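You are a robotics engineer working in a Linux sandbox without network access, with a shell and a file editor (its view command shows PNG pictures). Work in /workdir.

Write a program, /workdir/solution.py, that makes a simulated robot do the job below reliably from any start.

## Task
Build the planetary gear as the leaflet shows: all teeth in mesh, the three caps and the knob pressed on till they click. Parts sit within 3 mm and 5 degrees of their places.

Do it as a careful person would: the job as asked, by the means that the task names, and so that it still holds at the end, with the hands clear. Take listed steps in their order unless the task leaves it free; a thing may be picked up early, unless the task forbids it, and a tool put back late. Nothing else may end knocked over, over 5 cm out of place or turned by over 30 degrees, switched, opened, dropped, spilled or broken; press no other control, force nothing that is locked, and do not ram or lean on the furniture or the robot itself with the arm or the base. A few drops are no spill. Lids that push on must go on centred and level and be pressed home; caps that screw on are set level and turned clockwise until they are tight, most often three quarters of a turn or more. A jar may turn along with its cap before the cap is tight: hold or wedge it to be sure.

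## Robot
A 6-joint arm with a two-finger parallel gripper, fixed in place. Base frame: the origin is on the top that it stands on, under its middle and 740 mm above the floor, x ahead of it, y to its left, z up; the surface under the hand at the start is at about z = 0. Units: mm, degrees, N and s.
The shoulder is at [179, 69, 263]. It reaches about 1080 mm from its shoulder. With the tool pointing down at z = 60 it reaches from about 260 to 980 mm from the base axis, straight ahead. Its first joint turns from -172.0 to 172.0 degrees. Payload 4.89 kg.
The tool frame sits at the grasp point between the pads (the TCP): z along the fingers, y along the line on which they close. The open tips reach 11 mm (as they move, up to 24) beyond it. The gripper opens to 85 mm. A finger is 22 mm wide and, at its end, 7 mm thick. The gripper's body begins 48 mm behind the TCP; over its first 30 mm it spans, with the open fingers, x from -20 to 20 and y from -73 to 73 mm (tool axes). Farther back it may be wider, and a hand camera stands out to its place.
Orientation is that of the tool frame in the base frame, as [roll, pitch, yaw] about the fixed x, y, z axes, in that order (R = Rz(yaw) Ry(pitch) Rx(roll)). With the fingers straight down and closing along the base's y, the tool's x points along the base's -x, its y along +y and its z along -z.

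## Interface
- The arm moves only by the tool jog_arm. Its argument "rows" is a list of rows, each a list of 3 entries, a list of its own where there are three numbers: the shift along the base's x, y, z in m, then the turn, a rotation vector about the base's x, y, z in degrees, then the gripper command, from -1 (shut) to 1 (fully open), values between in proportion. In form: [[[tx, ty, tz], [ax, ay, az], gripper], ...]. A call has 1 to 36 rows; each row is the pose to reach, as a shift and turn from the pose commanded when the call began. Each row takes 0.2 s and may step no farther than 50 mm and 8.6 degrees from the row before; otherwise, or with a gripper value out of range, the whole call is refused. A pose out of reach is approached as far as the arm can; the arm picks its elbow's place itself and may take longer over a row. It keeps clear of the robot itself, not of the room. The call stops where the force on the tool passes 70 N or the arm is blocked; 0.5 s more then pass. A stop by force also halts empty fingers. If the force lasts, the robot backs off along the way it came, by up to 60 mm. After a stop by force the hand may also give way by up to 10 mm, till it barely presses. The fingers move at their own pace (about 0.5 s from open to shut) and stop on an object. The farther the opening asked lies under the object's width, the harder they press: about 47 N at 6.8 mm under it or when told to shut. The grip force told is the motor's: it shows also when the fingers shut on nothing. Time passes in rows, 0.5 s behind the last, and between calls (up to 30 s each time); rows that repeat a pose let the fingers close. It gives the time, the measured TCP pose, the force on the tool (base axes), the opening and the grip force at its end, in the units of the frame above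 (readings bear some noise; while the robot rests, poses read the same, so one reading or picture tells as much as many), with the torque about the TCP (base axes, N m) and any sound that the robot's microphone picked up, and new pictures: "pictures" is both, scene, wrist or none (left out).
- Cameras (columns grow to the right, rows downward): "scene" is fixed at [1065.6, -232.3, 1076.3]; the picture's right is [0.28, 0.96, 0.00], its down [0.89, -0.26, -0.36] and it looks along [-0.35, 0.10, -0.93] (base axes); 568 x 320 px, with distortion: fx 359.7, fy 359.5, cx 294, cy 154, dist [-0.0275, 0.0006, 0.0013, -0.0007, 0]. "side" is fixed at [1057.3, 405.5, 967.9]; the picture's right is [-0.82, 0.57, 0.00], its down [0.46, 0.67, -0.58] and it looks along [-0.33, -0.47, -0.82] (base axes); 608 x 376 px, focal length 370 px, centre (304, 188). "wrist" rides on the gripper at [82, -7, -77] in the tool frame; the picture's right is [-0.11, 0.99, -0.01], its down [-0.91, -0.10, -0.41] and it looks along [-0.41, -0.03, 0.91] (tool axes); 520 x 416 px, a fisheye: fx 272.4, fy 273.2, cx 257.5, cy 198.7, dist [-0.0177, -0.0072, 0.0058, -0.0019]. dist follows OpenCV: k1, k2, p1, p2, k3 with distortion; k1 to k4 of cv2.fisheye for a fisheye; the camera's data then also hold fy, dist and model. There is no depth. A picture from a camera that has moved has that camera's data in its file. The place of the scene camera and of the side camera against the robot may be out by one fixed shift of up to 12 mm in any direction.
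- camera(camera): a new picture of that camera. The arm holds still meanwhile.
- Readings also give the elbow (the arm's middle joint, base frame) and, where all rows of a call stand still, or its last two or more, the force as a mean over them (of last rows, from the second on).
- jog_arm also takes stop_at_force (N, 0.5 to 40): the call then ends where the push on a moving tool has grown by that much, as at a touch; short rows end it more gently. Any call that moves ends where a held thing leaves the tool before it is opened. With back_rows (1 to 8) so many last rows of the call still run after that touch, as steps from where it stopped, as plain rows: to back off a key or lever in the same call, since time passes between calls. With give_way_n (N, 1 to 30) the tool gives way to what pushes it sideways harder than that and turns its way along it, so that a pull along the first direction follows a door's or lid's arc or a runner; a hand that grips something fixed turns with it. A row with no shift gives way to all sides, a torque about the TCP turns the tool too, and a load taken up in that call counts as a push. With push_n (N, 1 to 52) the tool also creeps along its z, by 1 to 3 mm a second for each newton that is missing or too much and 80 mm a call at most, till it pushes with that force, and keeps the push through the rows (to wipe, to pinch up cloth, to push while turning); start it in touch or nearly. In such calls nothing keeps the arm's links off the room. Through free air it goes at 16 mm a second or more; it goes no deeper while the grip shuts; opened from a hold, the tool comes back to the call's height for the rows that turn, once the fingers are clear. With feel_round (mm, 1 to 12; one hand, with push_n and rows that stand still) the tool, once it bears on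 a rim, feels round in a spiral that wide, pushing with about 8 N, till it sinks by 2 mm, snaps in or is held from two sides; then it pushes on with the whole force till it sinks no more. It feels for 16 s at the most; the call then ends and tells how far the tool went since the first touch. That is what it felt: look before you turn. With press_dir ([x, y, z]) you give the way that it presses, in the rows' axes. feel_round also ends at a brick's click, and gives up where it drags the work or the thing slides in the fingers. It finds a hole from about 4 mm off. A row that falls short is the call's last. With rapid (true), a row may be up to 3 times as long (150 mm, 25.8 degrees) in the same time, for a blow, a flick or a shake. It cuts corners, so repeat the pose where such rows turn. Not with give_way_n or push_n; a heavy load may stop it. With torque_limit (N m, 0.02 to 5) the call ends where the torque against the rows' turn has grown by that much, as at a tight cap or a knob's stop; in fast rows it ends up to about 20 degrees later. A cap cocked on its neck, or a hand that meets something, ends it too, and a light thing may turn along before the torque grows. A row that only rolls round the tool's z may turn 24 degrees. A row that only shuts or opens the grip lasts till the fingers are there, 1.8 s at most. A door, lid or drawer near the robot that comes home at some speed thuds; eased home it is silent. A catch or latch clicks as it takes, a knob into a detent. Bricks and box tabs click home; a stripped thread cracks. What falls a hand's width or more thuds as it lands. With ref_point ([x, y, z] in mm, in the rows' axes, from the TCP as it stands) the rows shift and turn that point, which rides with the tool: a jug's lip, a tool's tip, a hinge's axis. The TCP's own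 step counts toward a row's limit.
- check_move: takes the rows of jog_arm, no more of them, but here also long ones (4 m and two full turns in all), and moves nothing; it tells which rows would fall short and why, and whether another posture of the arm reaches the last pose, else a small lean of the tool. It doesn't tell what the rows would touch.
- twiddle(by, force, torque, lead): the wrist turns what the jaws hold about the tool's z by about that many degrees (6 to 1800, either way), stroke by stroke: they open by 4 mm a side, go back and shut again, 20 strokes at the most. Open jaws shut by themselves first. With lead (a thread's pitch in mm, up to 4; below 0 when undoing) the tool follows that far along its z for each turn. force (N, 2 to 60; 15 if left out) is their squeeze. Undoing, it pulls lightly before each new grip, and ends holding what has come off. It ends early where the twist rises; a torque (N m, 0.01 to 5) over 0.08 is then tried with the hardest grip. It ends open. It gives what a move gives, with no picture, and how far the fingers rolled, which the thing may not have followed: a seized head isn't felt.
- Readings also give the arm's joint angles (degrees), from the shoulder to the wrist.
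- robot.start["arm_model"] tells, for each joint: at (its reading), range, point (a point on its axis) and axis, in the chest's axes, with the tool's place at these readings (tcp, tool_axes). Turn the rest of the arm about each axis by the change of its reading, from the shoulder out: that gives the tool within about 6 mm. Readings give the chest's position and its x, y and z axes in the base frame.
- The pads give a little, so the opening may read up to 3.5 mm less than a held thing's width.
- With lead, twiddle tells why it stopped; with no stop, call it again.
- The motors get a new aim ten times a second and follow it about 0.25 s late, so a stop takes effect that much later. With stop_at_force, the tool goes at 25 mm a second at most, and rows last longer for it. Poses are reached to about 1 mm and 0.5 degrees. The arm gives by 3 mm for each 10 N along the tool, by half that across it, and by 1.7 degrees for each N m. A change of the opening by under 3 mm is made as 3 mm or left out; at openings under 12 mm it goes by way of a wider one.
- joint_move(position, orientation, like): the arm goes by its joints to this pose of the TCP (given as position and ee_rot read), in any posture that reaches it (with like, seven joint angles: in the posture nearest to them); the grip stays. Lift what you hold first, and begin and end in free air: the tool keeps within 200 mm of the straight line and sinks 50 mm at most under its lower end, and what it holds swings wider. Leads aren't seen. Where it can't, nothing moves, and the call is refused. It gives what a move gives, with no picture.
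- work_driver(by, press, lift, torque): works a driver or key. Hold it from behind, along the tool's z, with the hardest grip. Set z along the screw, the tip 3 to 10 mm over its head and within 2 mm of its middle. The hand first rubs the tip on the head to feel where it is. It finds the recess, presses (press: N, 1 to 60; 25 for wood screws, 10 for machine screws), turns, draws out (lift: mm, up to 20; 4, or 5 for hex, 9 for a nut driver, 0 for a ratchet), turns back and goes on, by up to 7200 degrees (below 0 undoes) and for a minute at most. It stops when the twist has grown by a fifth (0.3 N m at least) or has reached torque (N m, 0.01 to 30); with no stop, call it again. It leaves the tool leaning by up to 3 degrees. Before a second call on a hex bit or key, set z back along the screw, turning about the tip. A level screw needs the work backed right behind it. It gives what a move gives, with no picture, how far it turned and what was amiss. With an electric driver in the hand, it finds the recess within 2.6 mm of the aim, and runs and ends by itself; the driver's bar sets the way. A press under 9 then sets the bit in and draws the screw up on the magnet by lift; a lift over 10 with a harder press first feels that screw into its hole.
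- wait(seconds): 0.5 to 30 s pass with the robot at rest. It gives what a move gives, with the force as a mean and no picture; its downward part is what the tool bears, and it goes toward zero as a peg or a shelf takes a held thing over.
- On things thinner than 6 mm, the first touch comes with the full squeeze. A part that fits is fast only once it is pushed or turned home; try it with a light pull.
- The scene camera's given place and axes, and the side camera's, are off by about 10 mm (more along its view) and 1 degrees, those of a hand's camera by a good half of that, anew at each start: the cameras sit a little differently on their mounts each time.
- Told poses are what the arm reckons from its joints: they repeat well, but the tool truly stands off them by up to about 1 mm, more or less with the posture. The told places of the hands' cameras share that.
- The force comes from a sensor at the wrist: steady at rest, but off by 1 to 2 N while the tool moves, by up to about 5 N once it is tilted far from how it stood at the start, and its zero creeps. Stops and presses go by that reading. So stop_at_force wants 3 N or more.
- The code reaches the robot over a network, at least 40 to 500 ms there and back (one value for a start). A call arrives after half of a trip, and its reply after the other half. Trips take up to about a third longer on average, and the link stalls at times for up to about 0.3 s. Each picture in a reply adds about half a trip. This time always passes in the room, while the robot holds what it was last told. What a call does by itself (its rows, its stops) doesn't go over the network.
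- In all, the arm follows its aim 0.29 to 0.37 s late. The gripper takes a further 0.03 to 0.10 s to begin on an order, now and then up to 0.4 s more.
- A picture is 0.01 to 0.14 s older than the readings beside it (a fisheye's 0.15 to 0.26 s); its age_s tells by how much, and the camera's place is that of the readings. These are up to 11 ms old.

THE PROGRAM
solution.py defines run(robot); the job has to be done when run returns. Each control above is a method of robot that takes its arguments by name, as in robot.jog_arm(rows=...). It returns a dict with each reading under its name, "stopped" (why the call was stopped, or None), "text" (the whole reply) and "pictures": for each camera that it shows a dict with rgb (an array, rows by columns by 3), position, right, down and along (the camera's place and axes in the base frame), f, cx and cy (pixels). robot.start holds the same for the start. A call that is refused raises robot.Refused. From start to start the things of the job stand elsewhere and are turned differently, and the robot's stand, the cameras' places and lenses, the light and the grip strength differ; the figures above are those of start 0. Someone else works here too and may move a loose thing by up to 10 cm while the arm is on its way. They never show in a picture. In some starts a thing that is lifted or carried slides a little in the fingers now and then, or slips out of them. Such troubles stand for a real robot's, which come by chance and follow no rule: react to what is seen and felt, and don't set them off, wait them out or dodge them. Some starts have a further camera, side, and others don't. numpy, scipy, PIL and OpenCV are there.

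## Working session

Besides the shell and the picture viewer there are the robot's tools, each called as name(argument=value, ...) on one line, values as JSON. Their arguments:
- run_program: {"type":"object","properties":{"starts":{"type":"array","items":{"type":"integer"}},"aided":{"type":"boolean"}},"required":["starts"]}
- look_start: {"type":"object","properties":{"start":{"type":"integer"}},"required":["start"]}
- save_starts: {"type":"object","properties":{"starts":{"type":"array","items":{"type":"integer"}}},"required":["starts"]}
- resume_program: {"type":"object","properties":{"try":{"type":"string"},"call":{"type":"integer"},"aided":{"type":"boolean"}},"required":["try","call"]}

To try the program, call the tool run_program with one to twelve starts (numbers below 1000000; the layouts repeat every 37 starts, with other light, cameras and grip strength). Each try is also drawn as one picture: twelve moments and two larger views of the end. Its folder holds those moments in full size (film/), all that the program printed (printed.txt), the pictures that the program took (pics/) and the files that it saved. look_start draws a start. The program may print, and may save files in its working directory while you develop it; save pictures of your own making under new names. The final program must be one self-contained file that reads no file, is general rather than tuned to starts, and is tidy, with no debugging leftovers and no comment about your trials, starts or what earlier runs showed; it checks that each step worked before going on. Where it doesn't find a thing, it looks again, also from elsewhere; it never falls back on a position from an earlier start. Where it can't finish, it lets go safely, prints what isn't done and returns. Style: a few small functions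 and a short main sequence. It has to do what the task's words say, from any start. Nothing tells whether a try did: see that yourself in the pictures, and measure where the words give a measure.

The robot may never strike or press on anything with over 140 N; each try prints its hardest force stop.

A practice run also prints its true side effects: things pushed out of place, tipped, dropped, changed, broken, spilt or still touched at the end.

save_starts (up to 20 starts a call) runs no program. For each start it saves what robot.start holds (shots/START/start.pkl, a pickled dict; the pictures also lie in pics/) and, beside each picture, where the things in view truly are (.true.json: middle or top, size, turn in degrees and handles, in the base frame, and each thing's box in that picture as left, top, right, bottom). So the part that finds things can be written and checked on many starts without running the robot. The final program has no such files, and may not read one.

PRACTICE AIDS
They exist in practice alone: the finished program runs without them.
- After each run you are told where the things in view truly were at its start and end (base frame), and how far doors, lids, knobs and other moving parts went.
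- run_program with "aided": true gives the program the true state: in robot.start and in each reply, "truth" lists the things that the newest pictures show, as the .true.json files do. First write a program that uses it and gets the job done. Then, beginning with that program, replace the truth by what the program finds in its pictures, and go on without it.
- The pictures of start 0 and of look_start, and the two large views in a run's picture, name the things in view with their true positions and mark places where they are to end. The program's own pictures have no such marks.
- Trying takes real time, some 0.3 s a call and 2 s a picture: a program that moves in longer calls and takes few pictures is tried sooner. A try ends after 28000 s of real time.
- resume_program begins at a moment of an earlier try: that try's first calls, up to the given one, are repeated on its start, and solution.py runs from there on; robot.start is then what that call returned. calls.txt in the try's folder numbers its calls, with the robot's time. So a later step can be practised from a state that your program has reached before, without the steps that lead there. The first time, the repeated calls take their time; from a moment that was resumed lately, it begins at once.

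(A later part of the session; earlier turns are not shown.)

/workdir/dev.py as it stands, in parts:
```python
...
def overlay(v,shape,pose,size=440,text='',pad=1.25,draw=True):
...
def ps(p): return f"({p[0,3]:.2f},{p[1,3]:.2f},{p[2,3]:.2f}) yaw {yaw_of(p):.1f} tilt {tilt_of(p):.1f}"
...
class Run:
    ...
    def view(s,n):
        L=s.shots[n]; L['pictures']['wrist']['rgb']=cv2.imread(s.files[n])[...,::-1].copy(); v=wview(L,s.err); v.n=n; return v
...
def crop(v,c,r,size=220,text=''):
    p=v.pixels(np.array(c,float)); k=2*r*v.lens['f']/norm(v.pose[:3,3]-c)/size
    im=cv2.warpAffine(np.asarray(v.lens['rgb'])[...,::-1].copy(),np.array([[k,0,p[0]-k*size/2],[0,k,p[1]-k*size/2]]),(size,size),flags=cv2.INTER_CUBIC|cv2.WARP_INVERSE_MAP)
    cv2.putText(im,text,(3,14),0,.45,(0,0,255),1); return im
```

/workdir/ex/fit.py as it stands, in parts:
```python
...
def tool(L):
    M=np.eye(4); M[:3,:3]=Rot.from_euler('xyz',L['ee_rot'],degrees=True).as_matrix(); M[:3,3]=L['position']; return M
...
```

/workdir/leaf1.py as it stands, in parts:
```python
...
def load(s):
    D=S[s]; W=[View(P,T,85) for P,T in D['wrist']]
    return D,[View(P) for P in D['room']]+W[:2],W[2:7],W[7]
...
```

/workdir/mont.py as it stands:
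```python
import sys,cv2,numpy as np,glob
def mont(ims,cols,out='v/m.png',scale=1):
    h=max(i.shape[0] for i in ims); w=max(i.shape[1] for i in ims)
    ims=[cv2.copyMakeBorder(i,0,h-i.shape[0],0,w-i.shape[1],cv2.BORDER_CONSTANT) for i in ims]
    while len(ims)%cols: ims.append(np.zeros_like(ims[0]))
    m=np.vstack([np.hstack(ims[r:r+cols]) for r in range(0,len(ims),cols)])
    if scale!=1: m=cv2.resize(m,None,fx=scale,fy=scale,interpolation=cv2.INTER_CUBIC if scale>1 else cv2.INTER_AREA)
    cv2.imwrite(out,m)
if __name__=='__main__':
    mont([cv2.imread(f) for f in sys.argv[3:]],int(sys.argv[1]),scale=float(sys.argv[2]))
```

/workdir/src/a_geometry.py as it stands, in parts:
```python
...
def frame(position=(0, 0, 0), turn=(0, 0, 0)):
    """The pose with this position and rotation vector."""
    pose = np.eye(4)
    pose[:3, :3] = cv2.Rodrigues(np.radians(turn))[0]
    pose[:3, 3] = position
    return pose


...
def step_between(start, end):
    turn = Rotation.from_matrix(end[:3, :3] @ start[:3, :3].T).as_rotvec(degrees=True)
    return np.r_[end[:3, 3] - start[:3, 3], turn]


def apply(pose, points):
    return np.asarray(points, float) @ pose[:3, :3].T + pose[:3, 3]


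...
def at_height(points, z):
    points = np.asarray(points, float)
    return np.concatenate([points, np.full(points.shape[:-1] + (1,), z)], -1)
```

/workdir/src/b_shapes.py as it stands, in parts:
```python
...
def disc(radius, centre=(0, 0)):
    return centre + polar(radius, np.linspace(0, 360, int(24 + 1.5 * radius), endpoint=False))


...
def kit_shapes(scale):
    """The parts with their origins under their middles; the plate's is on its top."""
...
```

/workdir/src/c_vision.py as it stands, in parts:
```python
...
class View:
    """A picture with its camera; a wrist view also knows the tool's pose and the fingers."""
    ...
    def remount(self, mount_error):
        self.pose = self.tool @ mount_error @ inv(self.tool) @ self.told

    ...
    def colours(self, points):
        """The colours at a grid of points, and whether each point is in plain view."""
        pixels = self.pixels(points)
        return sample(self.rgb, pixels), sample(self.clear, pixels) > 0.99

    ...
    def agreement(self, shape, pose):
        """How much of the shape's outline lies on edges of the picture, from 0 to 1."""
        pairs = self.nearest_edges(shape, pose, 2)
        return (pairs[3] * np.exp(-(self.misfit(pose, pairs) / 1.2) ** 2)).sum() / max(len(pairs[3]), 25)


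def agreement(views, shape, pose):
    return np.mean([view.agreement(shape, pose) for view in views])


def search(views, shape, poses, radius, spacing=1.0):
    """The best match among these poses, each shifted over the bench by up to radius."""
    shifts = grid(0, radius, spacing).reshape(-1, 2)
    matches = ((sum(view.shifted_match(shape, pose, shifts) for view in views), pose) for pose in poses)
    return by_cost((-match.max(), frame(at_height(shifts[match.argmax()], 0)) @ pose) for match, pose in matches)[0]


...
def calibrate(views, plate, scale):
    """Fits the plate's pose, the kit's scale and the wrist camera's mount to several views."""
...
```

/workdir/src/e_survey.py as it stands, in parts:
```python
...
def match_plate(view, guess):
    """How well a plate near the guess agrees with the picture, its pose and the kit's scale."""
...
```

```bash
cd /workdir && cp final_034.py solution.py && cat dev.py && grep -E "PIC(82|96|117|130)$" runs/036_start167/moves.txt | cut -c1-150; sed -n '373,396p' runs/036_start167/log.txt | cut -c1-200; sed -n '9,72p' runs/036_start167/log.txt | grep -v loose | cut -c1-200
```

```text
import glob,pickle,json,time,sys
import numpy as np
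np.set_printoptions(suppress=True,precision=2,linewidth=170)
for f in sorted(glob.glob('/workdir/src/[a-y]_*.py')): exec(compile(open(f).read(),f,'exec'))
from mont import mont
def toolof(L):
    M=frame(L['position']); M[:3,:3]=Rotation.from_euler('xyz',L['ee_rot'],degrees=True).as_matrix(); return M
def wview(L,err=np.eye(4)): return View(L['pictures']['wrist'],toolof(L),L['finger_gap'],err)
def overlay(v,shape,pose,size=440,text='',pad=1.25,draw=True):
    pts,px,n=v.outline(shape,pose); allp=v.pixels(apply(pose,shape.rims[:,:3]))
    c=(allp.max(0)+allp.min(0))/2; r=(allp.max(0)-allp.min(0)).max()/2*pad+4; k=2*r/size
    img=np.asarray(v.lens['rgb'])[...,::-1].copy(); e=cv2.morphologyEx(v.clear,cv2.MORPH_GRADIENT,np.ones((2,2)))>0
    if draw: img[e]=(255,0,255)
    im=cv2.warpAffine(img,np.array([[k,0,c[0]-r],[0,k,c[1]-r]]),(size,size),flags=cv2.INTER_CUBIC|cv2.WARP_INVERSE_MAP)
    if draw:
        for p in (px-c+r)/k: cv2.circle(im,(int(round(p[0])),int(round(p[1]))),1,(0,255,0),-1)
    cv2.putText(im,text,(3,14),0,.5,(0,0,255),1); return im
def ps(p): return f"({p[0,3]:.2f},{p[1,3]:.2f},{p[2,3]:.2f}) yaw {yaw_of(p):.1f} tilt {tilt_of(p):.1f}"
KN={'ring gear':'ring','planet gear':'planet','sun gear':'sun','planet carrier':'carrier','axle cap':'cap','drive knob':'knob','gear leaflet':'leaflet'}
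def truths(L):
    out=[]
    for t in L.get('truth',[]):
        if t['name'] not in KN: continue
        k=KN[t['name']]; c=np.array(t['centre'],float)
        if k=='carrier': c[:2]+=polar(10.1*t['size'][0]/88.1,t['yaw']-90)
        out.append((k,c,t))
    return out
class Run:
    def __init__(s,name):
        s.d=glob.glob(f'/workdir/runs/{name}')[0]; s.R=pickle.load(open(s.d+'/rec.pkl','rb')); s.__dict__.update(s.R)
        s.files=sorted(glob.glob(s.d+'/pics/*wrist.png'),key=lambda f:int(f.split('/')[-1].split('_')[0]))
        if len(s.files)==len(s.shots)+1: s.files=s.files[1:]
        assert len(s.files)==len(s.shots),(len(s.files),len(s.shots))
        s.shapes=kit_shapes(s.scale)
    def view(s,n):
        L=s.shots[n]; L['pictures']['wrist']['rgb']=cv2.imread(s.files[n])[...,::-1].copy(); v=wview(L,s.err); v.n=n; return v
    def true(s,n,kind): return [(c,t) for k,c,t in truths(s.shots[n]) if k==kind]
ALL=['012_start0']+[f'013_start{i}' for i in range(1,13)]+[f'014_start{i}' for i in range(13,25)]+[f'015_start{i}' for i in range(25,37)]
def crop(v,c,r,size=220,text=''):
    p=v.pixels(np.array(c,float)); k=2*r*v.lens['f']/norm(v.pose[:3,3]-c)/size
    im=cv2.warpAffine(np.asarray(v.lens['rgb'])[...,::-1].copy(),np.array([[k,0,p[0]-k*size/2],[0,k,p[1]-k*size/2]]),(size,size),flags=cv2.INTER_CUBIC|cv2.WARP_INVERSE_MAP)
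    cv2.putText(im,text,(3,14),0,.45,(0,0,255),1); return im
397 t 876.6 [810.8, 45.4, 97.7] [-179.7, -0.1, 104.8] F [-0.4, 0.1, -0.1] gap 85.3 0.1   PIC82
442 t 956.8 [856.3, 130.2, 97.6] [179.8, -0.1, -165.1] F [-1.0, -0.3, -0.9] gap 85.3 0.1   PIC96
508 t 1075.7 [859.3, 129.0, 97.9] [179.8, -0.1, -164.8] F [-0.6, 0.5, -0.4] gap 85.3 0.1   PIC117
548 t 1144.7 [860.9, 137.1, 97.4] [179.9, -0.1, -164.9] F [-0.9, 0.5, -0.6] gap 85.3 0.0   PIC130
STEP Step(kind='cap', axle=240, height=37, entry=11) 1648.7
  change 69 216 [767.32 300.3   16.44] 0.060241275 TRUE-EST [ -68.32 -127.3    23.56] yaw -170.0 tilt 0
  any way 219 (763.06,300.67,10.37) yaw 47.7 tilt 73.2 0.15 TRUE-EST [ -71.69 -128.35   35.32] yaw -170.0 tilt 0
  loose 220 knob(791,44)1.5 cap(789,117)1.2 carrier(409,35)0.9
  examine 220 (789.47,117.40,-7.44) yaw 7.0 tilt 0.0 0.7
  any way 223 (790.24,114.94,-9.44) yaw 3.3 tilt 0.5 0.51 TRUE-EST [-0.18  0.05 -0.56] yaw 56.0 tilt 0
  ends [220] [1.12 0.7 ]
  chosen 65 123 23 [  -2.79  656.32    7.82   -7.12    3.65 -153.02] 0
  part cap 220 224 (790.01,115.09,-9.09) yaw 1.0 tilt 0.0 0.49 0.36 TRUE-EST [-0.01 -0.09 -0.91] yaw 56.0 tilt 0
  still 0.57
  gripped 15.9 16.5 27.3
  chosen 0 61 22 [  7.1  540.74  41.82   4.28   6.89 -56.69] 0
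  plate seen [-0.23 -0.77  0.82] [  7.15 539.96  59.59   4.41   6.8  -56.89]
  down [-0.35 -0.41  4.21  0.18  0.14  0.29] [-0.3 -0.5 -0.5] 15.9 False stopped in row 7: the force on the tool changed by as much a
  seated 227 [-0.7  -1.35 -0.  ] 0.44 TRUE-EST [-0.96 -0.05 -1.61] yaw -31.0 tilt 0
  darkness 0.33706236 0.3776492
  chosen 0 44 0 [  9.76 566.33  62.02   0.     0.   -65.24] 0
  press [694.6 245.4  81.2] [-0.6  0.1  0.6] False
  press [694.8 245.4  81. ] [-0.3  0.4  6.4] False
  press [694.9 245.4  80.8] [-1.  -0.2 12.6] False
  press [695.3 245.4  80.6] [-3.2 -0.8 18.8] False
   ! 872 t 1743.5 [695.2, 245.3, 79.4] [-179.8, 0.1, -105.0] F [-5.5, -0.9, 23.7] gap 0.0 28.8 snap  
  press [695.2 245.3  79.4] [-5.5 -0.9 23.7] True
STEP Step(kind='knob', axle=None, height=58, entry=11) 1745.8
STEP Step(kind='ring', axle=None, height=0, entry=48) 75.6
  examine 10 (586.52,-64.53,-7.44) yaw 2.1 tilt 0.0 0.3
  chosen 24 71 25 [-25.87 462.1    1.51  -0.    -0.   122.04] 0
  part ring 10 11 (585.91,-64.00,-5.71) yaw 2.3 tilt 0.0 0.31 0.3 TRUE-EST [-0.91 -2.   -4.29] yaw 79.0 tilt 0
  still 0.37
  gripped 18.0 18.6 33.1
   ! 42 t 95.0 [623.6, -124.2, 49.3] [180.0, -0.1, 32.6] F [-0.9, -0.3, -0.5] gap 8.7 0.0  stopped in row 2: the held thing left the tool; the commanded pose is  
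TROUBLE the part slipped out of the fingers 96.5 None
  seated 14 [-1.18  1.23 -0.  ] 0.08 TRUE-EST [ -95.72 -271.45  -14.43] yaw 75.0 tilt 0
STEP Step(kind='ring', axle=None, height=0, entry=48) 109.3
  examine 15 (581.85,-63.17,-7.44) yaw 6.7 tilt 0.0 0.31
  any way 18 (581.03,-63.63,-7.76) yaw 6.8 tilt 0.8 0.31 TRUE-EST [-1.13 -0.41 -2.24] yaw 75.0 tilt 0
  chosen 24 73 25 [-25.2  463.74   1.88  -0.53  -0.64 -61.98] 0
  part ring 15 19 (580.94,-63.61,-7.74) yaw 6.8 tilt 0.8 0.3 0.14 TRUE-EST [-1.03 -0.44 -2.26] yaw 75.0 tilt 0
  still 0.23
  gripped 18.3 18.6 29.3
  hold 20 [ 1.65 -0.33 -4.29 -0.04 -1.62 -0.28] 0.41 18.3 29.5 TRUE-EST [ 1.64 -0.15 -5.85] yaw 75.0 tilt 0
  chosen 0 32 24 [  0.26 504.18  13.71  -1.68   0.63  17.9 ] 0
  hold 21 [ 0.66  0.17  0.02  0.05  0.11 -0.17] 0.41 18.3 29.3 TRUE-EST [ 0.67 -1.   -5.9 ] yaw 21.0 tilt 1
  plate seen [0.97 1.37 2.77] [  0.19 503.95  69.31  -1.62   0.84  17.78]
  down [-0.42  0.67  5.95  0.04 -0.42  0.42] [-0.5  0.7 -1.1] 18.3 False stopped in row 21: the force on the tool changed by as much 
   ! 80 t 193.9 [654.9, 139.6, 33.9] [179.2, -1.6, 161.6] F [-0.4, 1.6, 0.3] gap 18.3 30.0  stopped in row 2: it sank and bears again, or is held from two sides;  
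  felt {'mean force': [-1.54, 0.42, 6.69], 'the tool went since the first touch': [-2.3, -0.3, -2.3], 'stopped in row 2': 'it sank and bears again, or is held from two sides; the commanded pose is now
  down [-0.83  0.45  3.86  0.54 -0.16 -0.6 ] [-1.7  0.   2.5] 18.3 False stopped in row 4: the force on the tool changed by as much a
   ! 83 t 202.1 [655.6, 140.9, 33.5] [179.6, -1.5, 161.7] F [0.0, -1.5, -0.3] gap 18.3 29.3  stopped in row 2: it sank and bears again, or is held from two sides;  
  felt {'mean force': [-1.01, -0.21, 6.41], 'the tool went since the first touch': [0.6, 1.3, -0.2], 'stopped in row 2': 'it sank and bears again, or is held from two sides; the commanded pose is now 
  down [-0.44  1.67  3.48  0.2  -0.26 -0.39] [-0.3 -0.2  0.5] 18.3 False stopped in row 4: the force on the tool changed by as much a
  hold 22 [ 0.55 -0.07 -0.94  0.12 -0.62 -0.65] 0.38 18.3 29.8 TRUE-EST [ 1.34 -1.23 -5.86] yaw 21.0 tilt 0
  down [-0.96  1.76  4.43 -0.09 -0.82  0.26] [-0.56 -0.42  0.39] 18.3 False 
  felt {'mean force': [-1.35, -0.53, 6.54], 'the tool went since the first touch': [-6.6, 2.6, -1.6]} None [-1.35 -0.53  6.54] [-2.5   2.33  1.36 -1.22 -0.62 -4.1 ]
  down [-2.73  2.22  1.61 -1.04 -0.68 -4.31] [ 0.7 -1.3 -0.1] 18.3 False stopped in row 2: the force on the tool changed by as much a
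  seated 23 [-2.75  0.59  0.  ] 0.23 TRUE-EST [-0.72  0.55 -1.43] yaw 16.0 tilt 0
STEP Step(kind='ring', axle=None, height=0, entry=48) 233.2
  examine 25 (675.90,206.97,-7.44) yaw 0.0 tilt 0.0 0.04
  any way 28 (674.45,208.18,5.04) yaw 7.0 tilt 0.9 0.3 TRUE-EST [ 0.66 -0.15 -2.04] yaw 16.0 tilt 0
  chosen 73 136 25 [  6.75 601.38  13.5    0.9    0.18  89.72] 0
  part ring 25 29 (674.24,208.34,5.09) yaw 7.1 tilt 0.9 0.29 0.19 TRUE-EST [ 0.87 -0.3  -2.09] yaw 16.0 tilt 0
  still 0.26
  gripped 18.3 18.6 29.6
  hold 30 [ 1.24 -0.69 -2.38  0.58 -0.93  0.68] 0.39 18.3 28.5 TRUE-EST [ 1.85 -1.88 -5.26] yaw 16.0 tilt 0
  chosen 0 26 24 [  6.   602.81  12.04   0.61   1.04  90.94] 0
  hold 31 [ 0.25  0.01  0.   -0.02  0.09  0.07] 0.4 18.3 29.1 TRUE-EST [ 1.33 -1.55 -5.35] yaw 13.0 tilt 1
  plate seen [-1.34 -0.26  1.72] [  6.11 602.98  68.5    0.61   0.69  91.22]
  down [ 0.37 -0.23  7.62 -0.06 -0.03  0.16] [-1.  -0.2  1.3] 18.3 False stopped in row 21: the force on the tool changed by as much 
   ! 126 t 324.2 [746.6, 210.6, 35.2] [-177.8, -0.5, 93.2] F [-0.7, 0.1, 0.9] gap 18.3 28.2  stopped in row 2: it sank and bears again, or is held from two sides;  
  felt {'mean force': [-0.8, 0.31, 6.78], 'the tool went since the first touch': [-0.9, -0.9, -5.1], 'stopped in row 2': 'it sank and bears again, or is held from two sides; the commanded pose is now 
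  down [-1.66  1.08  6.15 -0.67  2.84 -1.91] [-0.6 -0.5  0.1] 18.3 False stopped in row 4: the force on the tool changed by as much a
   ! 129 t 334.1 [745.3, 211.7, 34.6] [-178.1, -0.6, 94.4] F [0.0, -0.9, 1.8] gap 18.3 29.0  stopped in row 2: it sank and bears again, or is held from two sides;  
  felt {'mean force': [-2.63, -1.07, 6.83], 'the tool went since the first touch': [-1.4, 1.3, -0.2], 'stopped in row 2': 'it sank and bears again, or is held from two sides; the commanded pose is now
  down [-2.53  1.02  5.15 -0.57  2.44 -0.71] [-0.1 -0.4 -0.2] 18.3 False stopped in row 4: the force on the tool changed by as much a
  hold 32 [ 0.9   0.89  1.91 -2.74 -0.33  0.78] 0.37 18.3 28.4 TRUE-EST [ 1.1  -1.54 -4.65] yaw 12.0 tilt 0
  down [-1.78  2.    3.22 -0.68 -0.31 -1.53] [-0.38 -0.52  0.09] 18.3 False 
   ! 133 t 346.8 [744.8, 213.2, 34.1] [-179.3, -0.2, 95.1] F [0.4, -0.1, 0.8] gap 18.3 29.2  stopped in row 2: it sank and bears again, or is held from two sides;  
  felt {'mean force': [0.03, -0.96, 6.61], 'the tool went since the first touch': [-1.0, 1.6, -0.5], 'stopped in row 2': 'it sank and bears again, or is held from two sides; the commanded pose is now 
  down [-1.65  2.54  1.   -1.06 -1.55 -0.84] [ 0.2 -0.3  0.5] 18.3 False stopped in row 3: the force on the tool changed by as much a
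  seated 33 [-0.74  1.66  0.  ] 0.22 TRUE-EST [-0.72 -0.45 -1.43] yaw 13.0 tilt 0
STEP Step(kind='planet', axle=0, height=0, entry=48) 356.3
```

```bash
cd /workdir && head -6 runs/036_start167/log.txt | cut -c1-220; head -4 runs/036_start157/log.txt | cut -c1-220; grep -h "^plate (" runs/*start19/log.txt runs/*start130/log.txt 2>/dev/null| cut -c1-200; cat > t36.py <<'EOF'
from dev import *
R=Run('036_start167')
ims=[cv2.imread(R.files[n]) for n in (1,3,4,5,6,7,82,96,220)]
mont(ims,3,'v/m167.png')
EOF
python3 t36.py
```

```text
plate guess [680. 210.] 0.5163519557410694 (672.88,206.47,8.28) yaw 4.0 tilt 0.0
leaflet hint [476.41 211.03 179.36] -0.75 [475.03 220.66 180.36 389.22]
leaflet (475.03,220.66,-5.00) yaw -179.6 tilt 0.0 389.2155867869611 2
plate (675.72,207.45,4.43) yaw -175.9 tilt 0.0 1.0319102850675397 [  6.01  -1.   -10.67   0.06  -0.9    0.08] [0.52 0.41 0.44 0.59 0.41 0.56] 0.34091700758888394
leaflet (476.02,221.49,-7.44) yaw -179.3 tilt 0.0 398.4968409567987 7
  loose 1 planet(810,379)1.5 planet(556,325)1.5 planet(538,73)1.5 knob(793,41)1.4 sun(947,-62)1.4 carrier(535,455)1.3 cap(784,305)1.4 cap(792,113)1.3
plate guess [740. 240.] 0.6745386983455242 (752.86,232.23,15.25) yaw 85.4 tilt 0.0
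leaflet hint [556.58 251.   176.59] -0.74 [565.78 251.02 175.45 439.7 ]
leaflet (565.78,251.02,-5.00) yaw 175.4 tilt 0.0 439.7019573690824 2
plate (747.85,234.64,6.82) yaw 175.6 tilt 0.0 0.993106445239002 [ 7.8  -1.24 -7.09 -0.57  0.16 -0.2 ] [0.7  0.72 0.72 0.57 0.72 0.72] 0.3982601909596575
plate (675.17,207.38,2.04) yaw -175.7 tilt 0.0 1.0238342711106785 [ 8.69  0.11  0.14 -0.34 -1.15 -0.65] [0.02 0.04 0.42 0.02] [0.64 0.67 0.67 0.57 0.67 0.68]
plate (675.12,207.46,1.76) yaw -175.7 tilt 0.0 1.0245848751267377 [ 8.74  0.15  0.18 -0.35 -1.14 -0.66] [0.63 0.68 0.68 0.58 0.66 0.69]
plate (675.15,207.23,1.62) yaw -175.7 tilt 0.0 1.0233516070239337 [ 8.17  0.34  0.84 -0.29 -1.05 -0.74] [0.64 0.68 0.69 0.47 0.67 0.69]
```

View /workdir/v/m167.png

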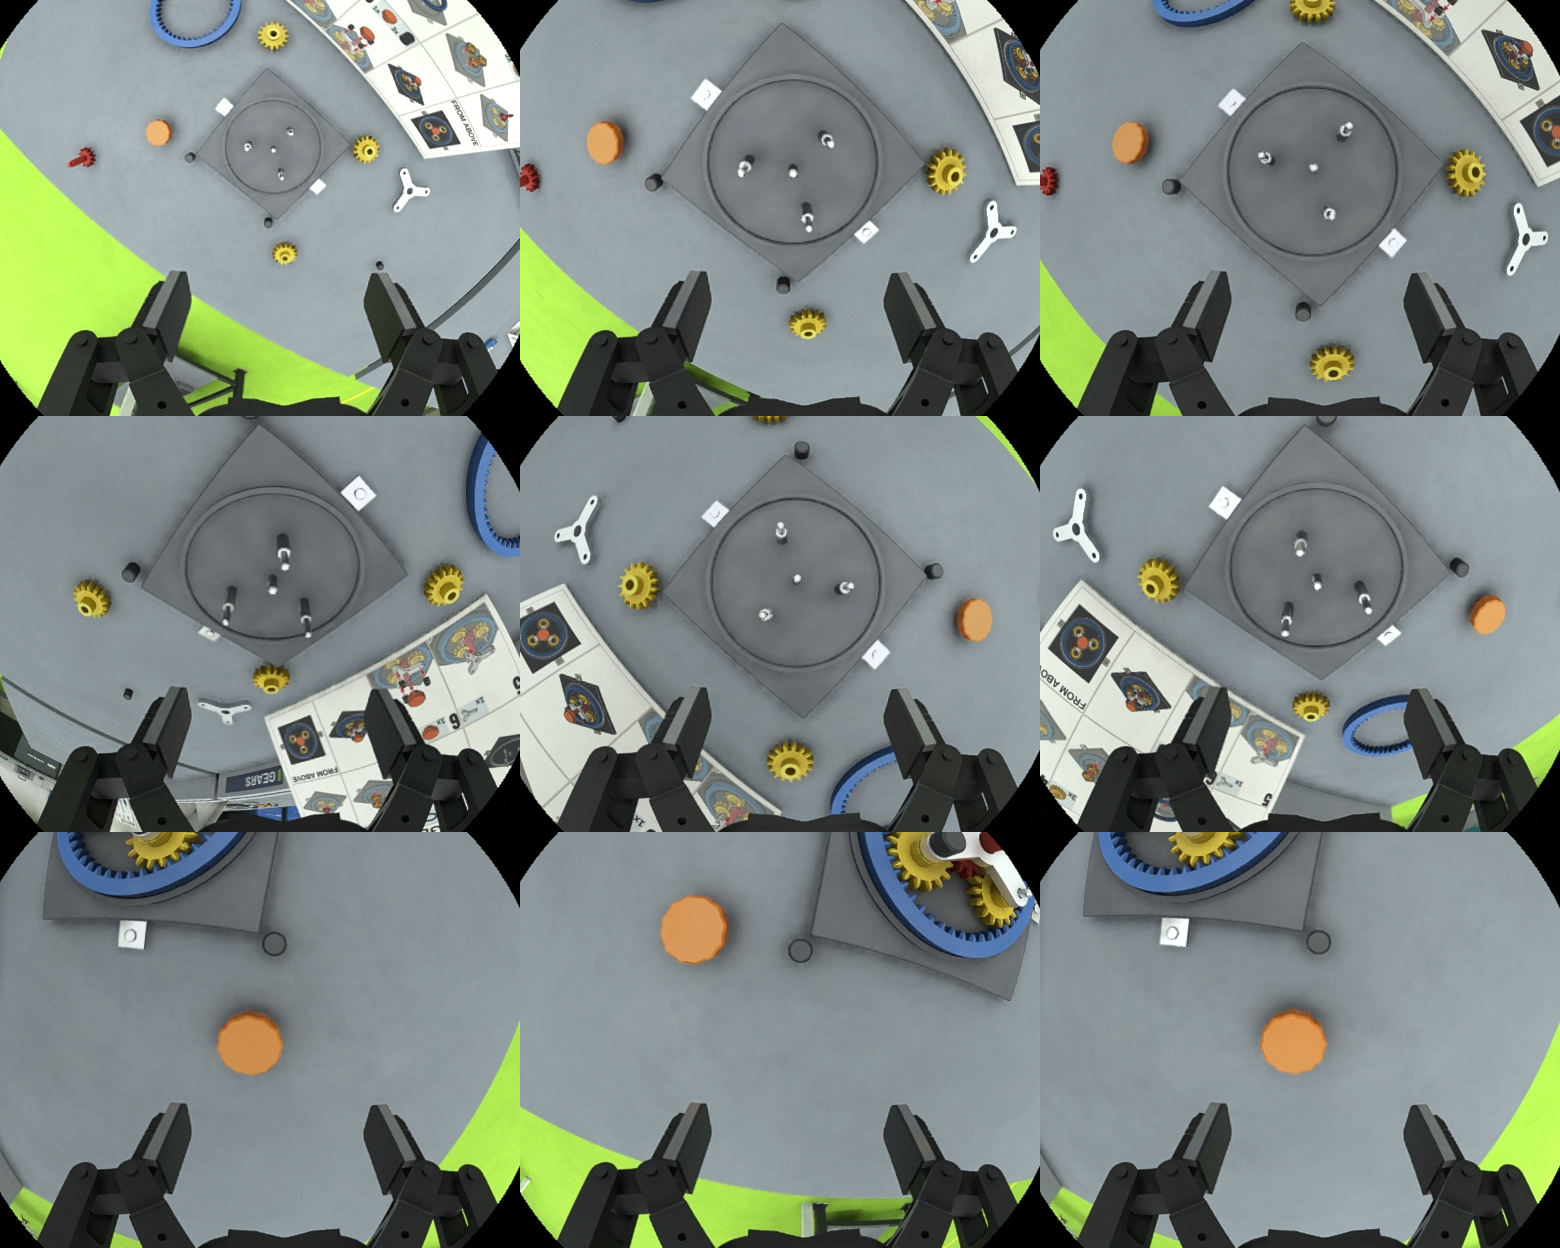

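```bash
cd /workdir && cat src/b_shapes.py && cat > t37.py <<'EOF'
from dev import *
R=Run('036_start167')
V=[R.view(n) for n in (1,3,4,5,6,7)]
ims=[overlay(v,R.shapes['plate'],R.plate,size=520,pad=1.05) for v in V]
mont(ims,3,'v/m167b.png')
for v in V: v.remount(np.eye(4))
m,plate,scale=match_plate(V[0],np.array([680,210.])); print(m,ps(plate),scale)
for k in range(6):
    plate,scale,me=calibrate(V,plate,scale)
    print(ps(plate),round(scale,4),step_between(frame(),me),np.array([v.agreement(kit_shapes(scale)['plate'],plate) for v in V]))
print('from truth')
for v in V: v.remount(np.eye(4))
plate,scale=frame((675.15,207.35,1.7),(0,0,-175.7)),1.024
for k in range(3):
    plate,scale,me=calibrate(V,plate,scale)
    print(ps(plate),round(scale,4),step_between(frame(),me),np.array([v.agreement(kit_shapes(scale)['plate'],plate) for v in V]))
P=R.shots[1]['pictures']['wrist']; print({k:v for k,v in P.items() if k!='rgb'})
EOF
OMP_NUM_THREADS=1 python3 t37.py
```

```text
# ---------------------------------------------------------------- the kit's shapes

AXLE_RADIUS = 40.5
AXLE_ANGLES = (0, 120, 240)
TEETH = {"ring": 42, "planet": 15, "sun": 12}


def disc(radius, centre=(0, 0)):
    return centre + polar(radius, np.linspace(0, 360, int(24 + 1.5 * radius), endpoint=False))


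def star(count, flank):
    """An outline of equal teeth or arms; flank lists (radius, half width) from root to tip."""
    flank = np.array(flank, float)
    one = at_height(np.vstack([flank * (1, -1), flank[::-1]]), 0)
    return np.vstack([apply(spin(360 * k / count), one)[:, :2] for k in range(count)])


def along_outline(outline, spacing):
    """Points spread along a closed outline, and its direction at each."""
    sides = np.roll(outline, -1, 0) - outline
    ends = np.cumsum(norm(sides, axis=1))
    marks = np.arange(spacing / 2, ends[-1], spacing)
    side = np.searchsorted(ends, marks)
    ways = unit(sides[side])
    return outline[side] + sides[side] - ways * (ends[side] - marks)[:, None], ways


class Shape:
    """A stack of upright prisms (outline, bottom, top) with holes that go right through.

    Its bulk is also given as lumps: boxes (turn, low corner, high corner) grown sideways by a radius.
    """
    CELL = 0.25

    def __init__(self, scale, period, prisms, holes=(), spacing=1.0, lumps=None):
        self.period, self.spacing = period, spacing
        lumps = lumps or [(0, (0, 0, a), (0, 0, b), norm(o, axis=1).max()) for o, a, b in prisms]
        self.lumps = [(spin(turn), *(np.multiply(size, scale) for size in sizes)) for turn, *sizes in lumps]
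        self.prisms = [(o * scale, a * scale, b * scale) for o, a, b in [*prisms, *holes]]
        self.radius = max(norm(o, axis=1).max() for o, _, _ in self.prisms)
        self.height = max(top for _, _, top in self.prisms)
        size = 2 * int(self.radius / self.CELL) + 9
        self.low, self.high = np.full((size, size), 1e3), np.full((size, size), -1e3)
        rims = []
        for k, (outline, bottom, top) in enumerate(self.prisms):
            inside = cv2.fillPoly(np.zeros((size, size), np.uint8), [self.cells(outline)], 1) > 0
            self.low[inside] = np.minimum(self.low[inside], bottom)
            self.high[inside] = np.maximum(self.high[inside], top) if k < len(prisms) else -1e3
            points, ways = along_outline(outline, spacing)
            rims += [np.c_[at_height(points, z), at_height(ways, 0)]
                     for z in ((bottom, top) if top - bottom > 4 else (top,))]
        self.high = cv2.erode(self.high, np.ones((3, 3)))
        self.rims = np.vstack(rims)
        self.some_rims = self.rims[::len(self.rims) // 80, :3]

    def cells(self, points):
        size = len(self.low)
        return np.clip(np.round(points[..., :2] / self.CELL) + size // 2, 0, size - 1).astype(np.int32)

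    def edges(self, eye):
        """Points on the edges that show from an eye in the shape's frame, and their directions."""
        edges = [self.rims]
        for outline, bottom, top in self.prisms:
            sides, sight = np.roll(outline, -1, 0) - outline, eye[:2] - outline
            facing = sides[:, 0] * sight[:, 1] > sides[:, 1] * sight[:, 0]
            corners = outline[(facing != np.roll(facing, 1)) & (norm(sight, axis=1) > 0.3 * abs(eye[2]))]
            edges += [np.c_[corners, np.tile((z, 0, 0, 1), (len(corners), 1))]
                      for z in np.arange(bottom + 2, top - 1.5, 1.5 * self.spacing)]
        points, ways = np.hsplit(np.vstack(edges), 2)
        rays = points[:, None] + unit(eye - points)[:, None] * np.geomspace(0.8, 90, 36)[:, None]
        column, row = np.moveaxis(self.cells(rays), -1, 0)
        hidden = ((rays[..., 2] > self.low[row, column]) & (rays[..., 2] < self.high[row, column])).any(1)
        return points[~hidden], ways[~hidden]


def kit_shapes(scale):
    """The parts with their origins under their middles; the plate's is on its top."""
    axles = [polar(AXLE_RADIUS, angle) for angle in AXLE_ANGLES]
    arm = [(7.6, 12.9), (10, 11.2), (12, 9)] + [(AXLE_RADIUS, 0) + polar(9, a) for a in range(90, 0, -20)]
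    return {
        "plate": Shape(scale, 90, [(polar(95 * 2 ** 0.5, np.arange(45, 360, 90)), -10.3, -1)], spacing=3),
        "axles": Shape(scale, 120, [(disc(5, c), 0, 27) for c in axles] + [(disc(3, c), 28, 47.5) for c in axles]),
        "ring": Shape(scale, 360 / 42, [(disc(78), 0, 14)], [(star(42, [(66.7, 2.9), (60.3, 0.9)]), 0, 12.5)],
                      spacing=1.7, lumps=[(turn, (69, -18, 0), (69, 18, 14), 9) for turn in range(0, 360, 30)]),
        "planet": Shape(scale, 24, [(star(15, [(18.6, 2.2), (22, 2.0), (25.1, 0.7)]), 0, 11.5),
                                    (disc(18.75), 11.5, 14), (disc(10), 14, 26)], [(disc(5.4), 0, 26)]),
        "sun": Shape(scale, 30, [(star(12, [(14.1, 2.0), (17.5, 2.0), (20.6, 0.7)]), 0, 11.5),
                                 (disc(14.25), 11.5, 14), (disc(7), 14, 57), (disc(4.5), 58, 67.3)]),
        "carrier": Shape(scale, 120, [(star(3, arm), 0, 10)],
                         [(disc(7.5), 0, 10)] + [(disc(3.5, c), 0, 10) for c in axles],
                         spacing=1.3, lumps=[(turn, (0, 0, 0), (AXLE_RADIUS, 0, 10), 9) for turn in AXLE_ANGLES]),
        "cap": Shape(scale, 0, [(disc(8), 0, 15)], spacing=0.6),
        "knob": Shape(scale, 0, [(disc(4.8), 0, 0), (disc(12), 0, 10), (disc(22.6), 10, 23)]),
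    }


0.5163519557415814 (672.88,206.47,8.28) yaw 4.0 tilt 0.0 1.0
(675.89,207.72,3.14) yaw 4.2 tilt 0.0 1.0276 [ 4.71  0.76 -7.27  0.38 -0.8  -0.06] [0.52 0.48 0.53 0.5  0.51 0.52]
(675.72,207.45,4.43) yaw 4.1 tilt 0.0 1.0319 [  6.01  -1.   -10.67   0.06  -0.9    0.08] [0.52 0.41 0.44 0.59 0.41 0.56]
(675.76,207.58,4.29) yaw 4.2 tilt 0.0 1.0318 [  6.16  -1.31 -10.51   0.01  -0.94   0.05] [0.51 0.43 0.45 0.59 0.41 0.54]
(675.75,207.58,4.29) yaw 4.2 tilt 0.0 1.0318 [  6.15  -1.3  -10.49   0.01  -0.94   0.05] [0.51 0.42 0.45 0.59 0.41 0.54]
(675.75,207.58,4.28) yaw 4.2 tilt 0.0 1.0318 [  6.14  -1.3  -10.48   0.01  -0.94   0.05] [0.51 0.42 0.45 0.59 0.41 0.54]
(675.74,207.58,4.28) yaw 4.2 tilt 0.0 1.0317 [  6.14  -1.3  -10.46   0.01  -0.94   0.05] [0.52 0.42 0.45 0.59 0.41 0.54]
from truth
(675.40,207.67,3.87) yaw -175.6 tilt 0.0 1.0317 [ 5.73 -0.91 -9.75  0.04 -0.87 -0.21] [0.52 0.44 0.46 0.57 0.45 0.51]
(675.70,207.55,4.25) yaw -175.8 tilt 0.0 1.0321 [  6.1   -1.13 -10.47   0.03  -0.92   0.  ] [0.52 0.42 0.45 0.59 0.42 0.54]
(675.70,207.55,4.25) yaw -175.8 tilt 0.0 1.0321 [  6.1   -1.13 -10.47   0.03  -0.92   0.01] [0.52 0.42 0.45 0.59 0.42 0.54]
{'position': array([621.1, 143.5, 438.2]), 'right': array([-0.69,  0.72, -0.06]), 'down': array([0.65, 0.65, 0.39]), 'along': array([ 0.32,  0.24, -0.92]), 'f': 263.5, 'cx': 252.4, 'cy': 204.7, 'fy': 264.2, 'dist': array([ 0.  , -0.01,  0.01, -0.  ]), 'model': 'fisheye', 'age_s': 0.253}
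```

View /workdir/v/m167b.png

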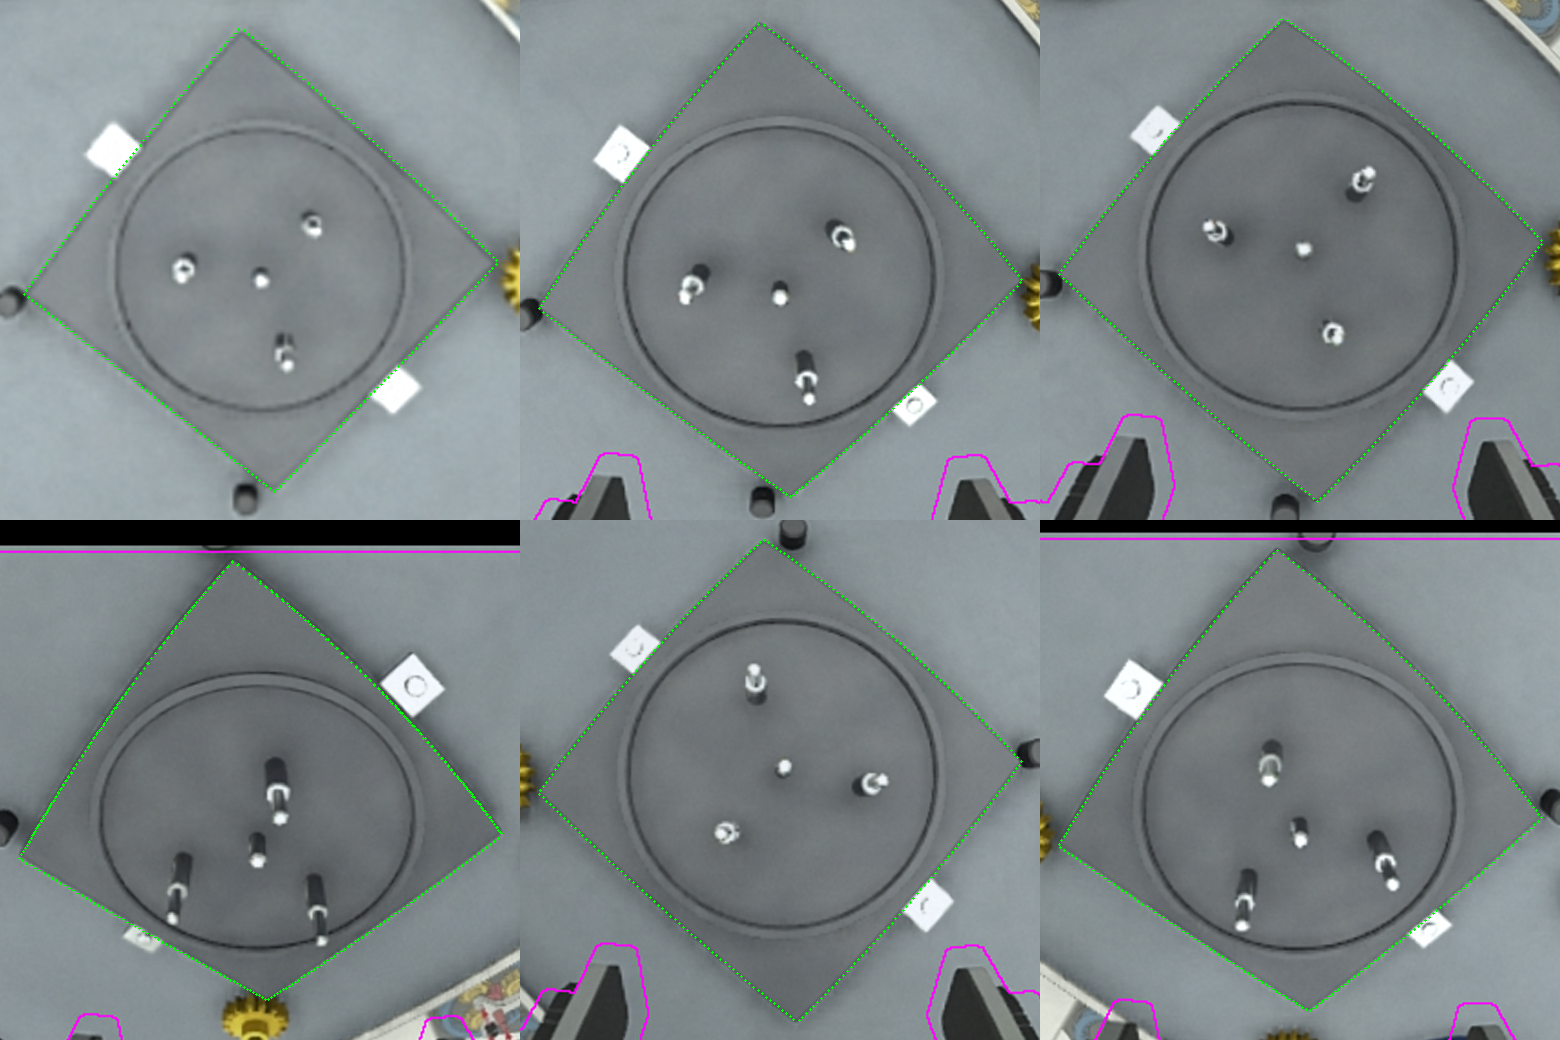

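```bash
cd /workdir && cat > calset.py <<'EOF'
from dev import *
import os
def pic(f):
    P=json.load(open(f[:-3]+'json')); P['rgb']=cv2.imread(f)[...,::-1].copy(); return P
def cam(P):
    M=frame(P['position']); M[:3,:3]=Rotation.from_matrix(np.c_[P['right'],P['down'],P['along']]).as_matrix(); return M
S={}
for d in sorted(glob.glob('runs/0*'),reverse=True):
    s=d.split('start')[1]; r=int(d[5:8])
    if not s.isdigit() or r<12 or r==33 or int(s) in S or not os.path.exists(d+'/rec.pkl'): continue
    try: R=Run(d[5:])
    except Exception as e: continue
    if len(R.shots)<9: continue
    ns=(1,3,4,5,6,7) if r>=32 else (1,2,3,4,5,6)
    V=[R.view(n) for n in ns]
    if max(v.tool[2,3] for v in V[1:])>260: continue
    S[int(s)]=dict(views=[(v.lens,v.tool) for v in V],plate=R.plate,scale=R.scale,err=R.err,run=d)
pickle.dump(S,open('calset.pkl','wb')); print(len(S))
for k in range(37):
    print(k,' | '.join(f"{s}: {D['plate'][:3,3].round(1)} {D['scale']:.3f} mz {D['err'][2,3]:.1f}" for s,D in sorted(S.items()) if s%37==k))
EOF
python3 calset.py; cat > t38.py <<'EOF'
import glob,re,numpy as np
out=[]
for f in sorted(glob.glob('runs/0*/log.txt')):
    if int(f[5:8])<12: continue
    z=[float(m.group(1).split()[2]) for l in open(f) if l.startswith('  hold') for m in [re.search(r'TRUE-EST \[([^\]]*)\]',l)] if m]
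    p=[float(m.group(1).split()[2]) for l in open(f) if l.startswith('  part') for m in [re.search(r'TRUE-EST \[([^\]]*)\]',l)] if m]
    if len(z)>5: out.append(f"{f[5:-8].replace('_start',':')} {np.median(z):.1f}/{np.median(p):.1f}")
print('  '.join(out))
EOF
python3 t38.py
```

```text
57
0 0: [649.1 -65.   10.4] 0.960 mz -8.2
1 1: [746.9 186.6   4. ] 0.993 mz 4.1 | 38: [746.9 186.8   4.1] 0.990 mz 1.0 | 75: [746.2 187.3   3.8] 0.986 mz -3.6 | 112: [746.3 187.1   4.4] 0.981 mz -11.4
2 2: [ 515.4 -224.2    4.7] 0.944 mz -6.2 | 76: [ 514.2 -223.4    4.8] 0.946 mz -2.1
3 3: [ 541.3 -290.8    8.6] 1.067 mz 0.1
4 4: [ 655.6 -174.6   11.9] 1.053 mz -4.8
5 5: [ 581.7 -235.1    2.1] 0.997 mz -7.8
6 6: [215.1 581.7   6.5] 1.070 mz -0.6 | 43: [216.  580.7   6.3] 1.075 mz 3.6 | 117: [215.1 581.3   5.8] 1.064 mz -3.9
7 7: [ 214.4 -591.     3.7] 0.966 mz 6.1 | 44: [ 214.7 -590.9    3.6] 0.959 mz -8.6
8 8: [745.5 224.8   2.9] 1.058 mz 5.7 | 45: [745.2 225.1   2.8] 1.051 mz -4.3
9 9: [747.6 234.4   6.1] 0.996 mz 1.9 | 46: [747.6 235.1   7.1] 0.996 mz -7.6 | 157: [747.8 234.6   6.8] 0.993 mz -7.1
10 10: [675.1 -49.1   5.2] 1.044 mz 5.1
11 11: [ 555.9 -208.8    3.9] 1.021 mz 2.1
12 12: [671.2  30.3   6.1] 0.976 mz -8.0
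13 13: [703.7 259.5   1.9] 0.949 mz -3.8 | 50: [704.4 259.5   2.3] 0.954 mz 3.0
14 14: [679.1 329.3   2.7] 1.044 mz -8.2
15 15: [732.  300.1   7.9] 1.040 mz -3.1 | 52: [732.1 299.7   7.2] 1.038 mz -10.3 | 89: [732.2 300.3   7.7] 1.037 mz -4.8
16 16: [718.9 213.5   6.8] 0.938 mz 4.3
17 17: [219.2 603.    7.2] 0.982 mz 1.3
18 18: [664.7 288.7   9.5] 0.982 mz -0.6 | 55: [664.1 288.    8.9] 0.979 mz 1.1
19 19: [675.1 207.2   1.6] 1.023 mz 0.8 | 167: [675.7 207.5   4.4] 1.032 mz -10.7
20 20: [677.8 313.    8.6] 1.010 mz -9.7
21 21: [697.2 275.6   2.2] 1.020 mz -2.6
22 22: [ 435.8 -585.4    9.4] 1.006 mz 4.9
23 23: [ 537.1 -279.3    7.2] 0.958 mz 0.0
24 24: [ 502.8 -245.     5.4] 0.973 mz -1.4 | 135: [ 503.8 -246.     6. ] 0.978 mz 3.4
25 25: [683.1 280.4   1.5] 1.014 mz 4.2 | 62: [681.8 280.4   1.2] 1.017 mz -1.8
26 26: [ 553.5 -309.1    2. ] 1.036 mz -8.7
27 27: [ 555.3 -132.1   12. ] 1.071 mz -7.2
28 28: [735.1 266.4   3. ] 0.963 mz 5.0
29 29: [760.3 172.6   9. ] 0.963 mz -6.0 | 140: [760.3 173.    8.9] 0.963 mz -1.4
30 30: [ 551.2 -260.2    6.7] 1.063 mz 2.6
31 31: [ 516.8 -304.     4.7] 1.000 mz -3.1
32 32: [682.3 210.7   2.9] 1.070 mz -2.6
33 33: [ 301.7 -519.4    6.7] 1.064 mz -1.2
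34 34: [ 662.1 -208.3    8.5] 1.000 mz -2.6 | 71: [ 663.1 -207.3    8.1] 1.000 mz -5.4
35 35: [763.9 121.6   3.7] 0.939 mz -3.4 | 72: [763.6 122.    4.9] 0.945 mz 6.6
36 36: [ 552.1 -145.2    4.1] 1.068 mz -6.6
012:0 0.7/0.1  013:1 -1.0/-0.8  013:10 -0.8/-0.8  013:11 -0.4/-1.2  013:12 0.7/0.3  013:2 0.4/0.5  013:3 0.5/0.3  013:4 0.3/0.4  013:5 0.3/0.1  013:6 -0.2/-0.1  013:7 0.1/-0.2  013:8 0.0/0.4  013:9 -0.6/-1.0  014:13 0.6/0.5  014:14 0.1/-0.1  014:15 -0.3/-0.3  014:16 -1.3/-0.9  014:17 1.0/0.9  014:18 -1.2/-1.1  014:19 -0.3/-0.8  014:20 0.3/0.1  014:21 0.1/0.1  014:22 0.1/0.7  014:23 -1.0/-0.5  014:24 0.1/0.1  015:25 -0.6/-0.8  015:26 0.4/0.7  015:27 -0.3/-0.3  015:28 -0.8/-0.6  015:29 -0.5/-0.2  015:30 -0.8/-0.6  015:31 0.2/0.6  015:32 -0.7/-0.6  015:33 0.2/0.4  015:34 -0.1/-0.5  015:35 0.5/0.6  015:36 0.3/0.4  017:1 -0.6/-1.1  017:18 -0.2/-0.5  017:22 0.4/0.8  017:28 -0.9/-0.6  017:5 0.4/-0.5  017:7 -0.2/-0.3  018:0 1.1/0.3  018:1 -0.4/-0.3  018:10 -0.1/-0.6  018:11 -0.7/-0.9  018:15 0.1/-0.1  018:2 1.1/0.2  018:21 0.3/0.4  018:3 0.7/0.1  018:4 1.0/0.7  018:6 0.5/0.6  018:8 -0.1/-0.1  018:9 -0.3/-0.7  019:12 2.3/0.8  019:13 0.7/0.5  019:14 0.6/-0.1  019:16 -0.2/-0.2  019:17 1.5/0.5  019:19 -0.2/-0.5  019:20 0.5/-0.0  019:23 0.2/-0.2  019:24 0.3/0.2  019:25 -0.4/-0.6  019:34 0.4/-0.6  019:5 0.3/-0.4  020:1 -0.8/-0.1  020:13 0.9/0.6  020:16 0.3/0.1  020:17 1.6/0.7  020:19 0.2/-0.1  020:2 1.0/0.4  020:23 -0.3/-1.2  020:4 1.2/0.4  020:6 -0.5/0.0  020:7 0.2/-0.2  020:8 0.2/-0.3  020:9 0.5/0.0  021:10 -0.7/-0.3  021:11 -0.5/-1.0  021:15 -0.3/-0.1  021:17 1.4/0.4  021:18 -0.7/-1.1  021:21 0.5/0.4  021:22 0.4/0.9  021:23 -0.2/-1.2  021:26 1.3/0.4  021:7 -0.2/-0.2  022:10 -0.0/-0.3  022:18 -0.2/30.1  022:21 0.3/0.4  022:23 0.0/-0.6  022:26 1.0/0.3  022:27 0.8/0.6  022:28 -0.9/-0.1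  022:29 -0.6/0.0  022:30 -1.1/-1.1  022:7 -0.3/-0.1  023:1 -0.1/0.1  023:10 -0.9/-0.7  023:13 1.1/0.7  023:18 -0.5/-0.6  023:21 -0.0/0.1  023:25 -0.2/-0.4  023:29 0.1/0.3  023:34 0.6/-0.2  023:4 0.8/0.6  023:7 -0.1/-1.2  024:10 -0.3/-0.0  024:11 -0.6/-0.9  024:15 -0.8/-0.5  024:18 0.2/-0.3  024:2 0.8/0.3  024:21 0.3/0.6  024:27 0.8/-0.0  024:31 0.8/0.5  024:4 0.6/-0.1  024:5 0.3/-0.8  024:7 -0.0/0.1  024:8 -0.1/-0.0  025:43 -0.6/-0.3  025:44 0.8/0.3  025:45 0.6/0.5  025:46 0.6/-0.6  025:50 -0.3/-0.2  025:52 0.4/-0.0  025:55 0.9/0.3  025:62 0.2/-0.6  025:71 0.7/-0.1  025:72 -1.1/-1.4  025:75 0.7/0.6  025:76 0.8/0.2  027:112 1.1/1.1  028:112 1.0/0.2  028:15 -0.5/-0.2  028:38 0.1/0.5  028:50 -0.1/-0.4  028:52 0.7/0.4  028:55 0.8/0.3  028:71 1.2/0.2  029:112 0.8/0.4  029:38 -0.1/-0.1  029:52 0.9/0.5  029:55 1.1/0.3  029:71 0.8/-0.0  029:89 0.3/-0.3  036:157 0.3/-0.3  036:167 -5.1/-2.4
```

```bash
cd /workdir && cat > t39.py <<'EOF'
from dev import *
S=pickle.load(open('calset.pkl','rb'))
out=[]
for s,D in S.items():
    v=View(*D['views'][2],85,D['err']); P=D['plate']; k=D['scale']
    a=np.median(v.colours(apply(P,at_height(disc(60*k),0))[None])[0].mean(2)); b=np.median(v.colours(apply(P,at_height(disc(145*k),-11))[None])[0].mean(2))
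    out.append((round(float(a/b),2),s,int(a),int(b)))
print(sorted(out))
ims=[]
for s in (167,19,sorted(out)[-2][1],sorted(out)[0][1]):
    D=S[s]
    for n in (2,3):
        v=View(*D['views'][n],85,D['err'])
        for c in ((0,92,0),(88,0,0)):
            ims.append(crop(v,apply(D['plate'],np.multiply(c,D['scale'])),32,380,str(s)))
mont(ims,4,'v/edge.png')
EOF
python3 t39.py
```

```text
[(0.51, 24, 73, 142), (0.53, 4, 89, 169), (0.53, 33, 94, 177), (0.54, 5, 86, 160), (0.54, 35, 92, 171), (0.56, 89, 93, 167), (0.57, 10, 83, 146), (0.57, 14, 104, 184), (0.57, 135, 120, 209), (0.59, 2, 96, 163), (0.59, 9, 104, 176), (0.59, 19, 76, 131), (0.6, 16, 122, 202), (0.6, 22, 78, 130), (0.61, 0, 94, 153), (0.61, 45, 112, 184), (0.62, 6, 105, 168), (0.62, 25, 113, 183), (0.62, 27, 95, 153), (0.62, 30, 100, 162), (0.63, 21, 86, 138), (0.63, 38, 82, 131), (0.63, 55, 106, 168), (0.65, 76, 107, 166), (0.66, 13, 110, 168), (0.66, 28, 108, 163), (0.66, 75, 110, 167), (0.67, 15, 129, 193), (0.68, 3, 101, 149), (0.68, 7, 104, 153), (0.68, 8, 120, 177), (0.68, 26, 112, 164), (0.69, 157, 124, 179), (0.7, 117, 120, 172), (0.71, 17, 128, 180), (0.71, 23, 114, 159), (0.71, 31, 94, 133), (0.71, 71, 107, 150), (0.72, 36, 110, 153), (0.72, 52, 71, 100), (0.72, 112, 103, 142), (0.73, 12, 109, 149), (0.73, 44, 92, 126), (0.73, 140, 115, 158), (0.74, 62, 102, 137), (0.75, 46, 107, 142), (0.76, 18, 121, 158), (0.76, 72, 153, 201), (0.78, 50, 99, 128), (0.79, 11, 125, 160), (0.79, 32, 111, 140), (0.79, 34, 92, 117), (0.8, 20, 121, 151), (0.8, 29, 122, 152), (0.81, 1, 128, 158), (0.81, 167, 113, 140), (0.94, 43, 130, 138)]
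```

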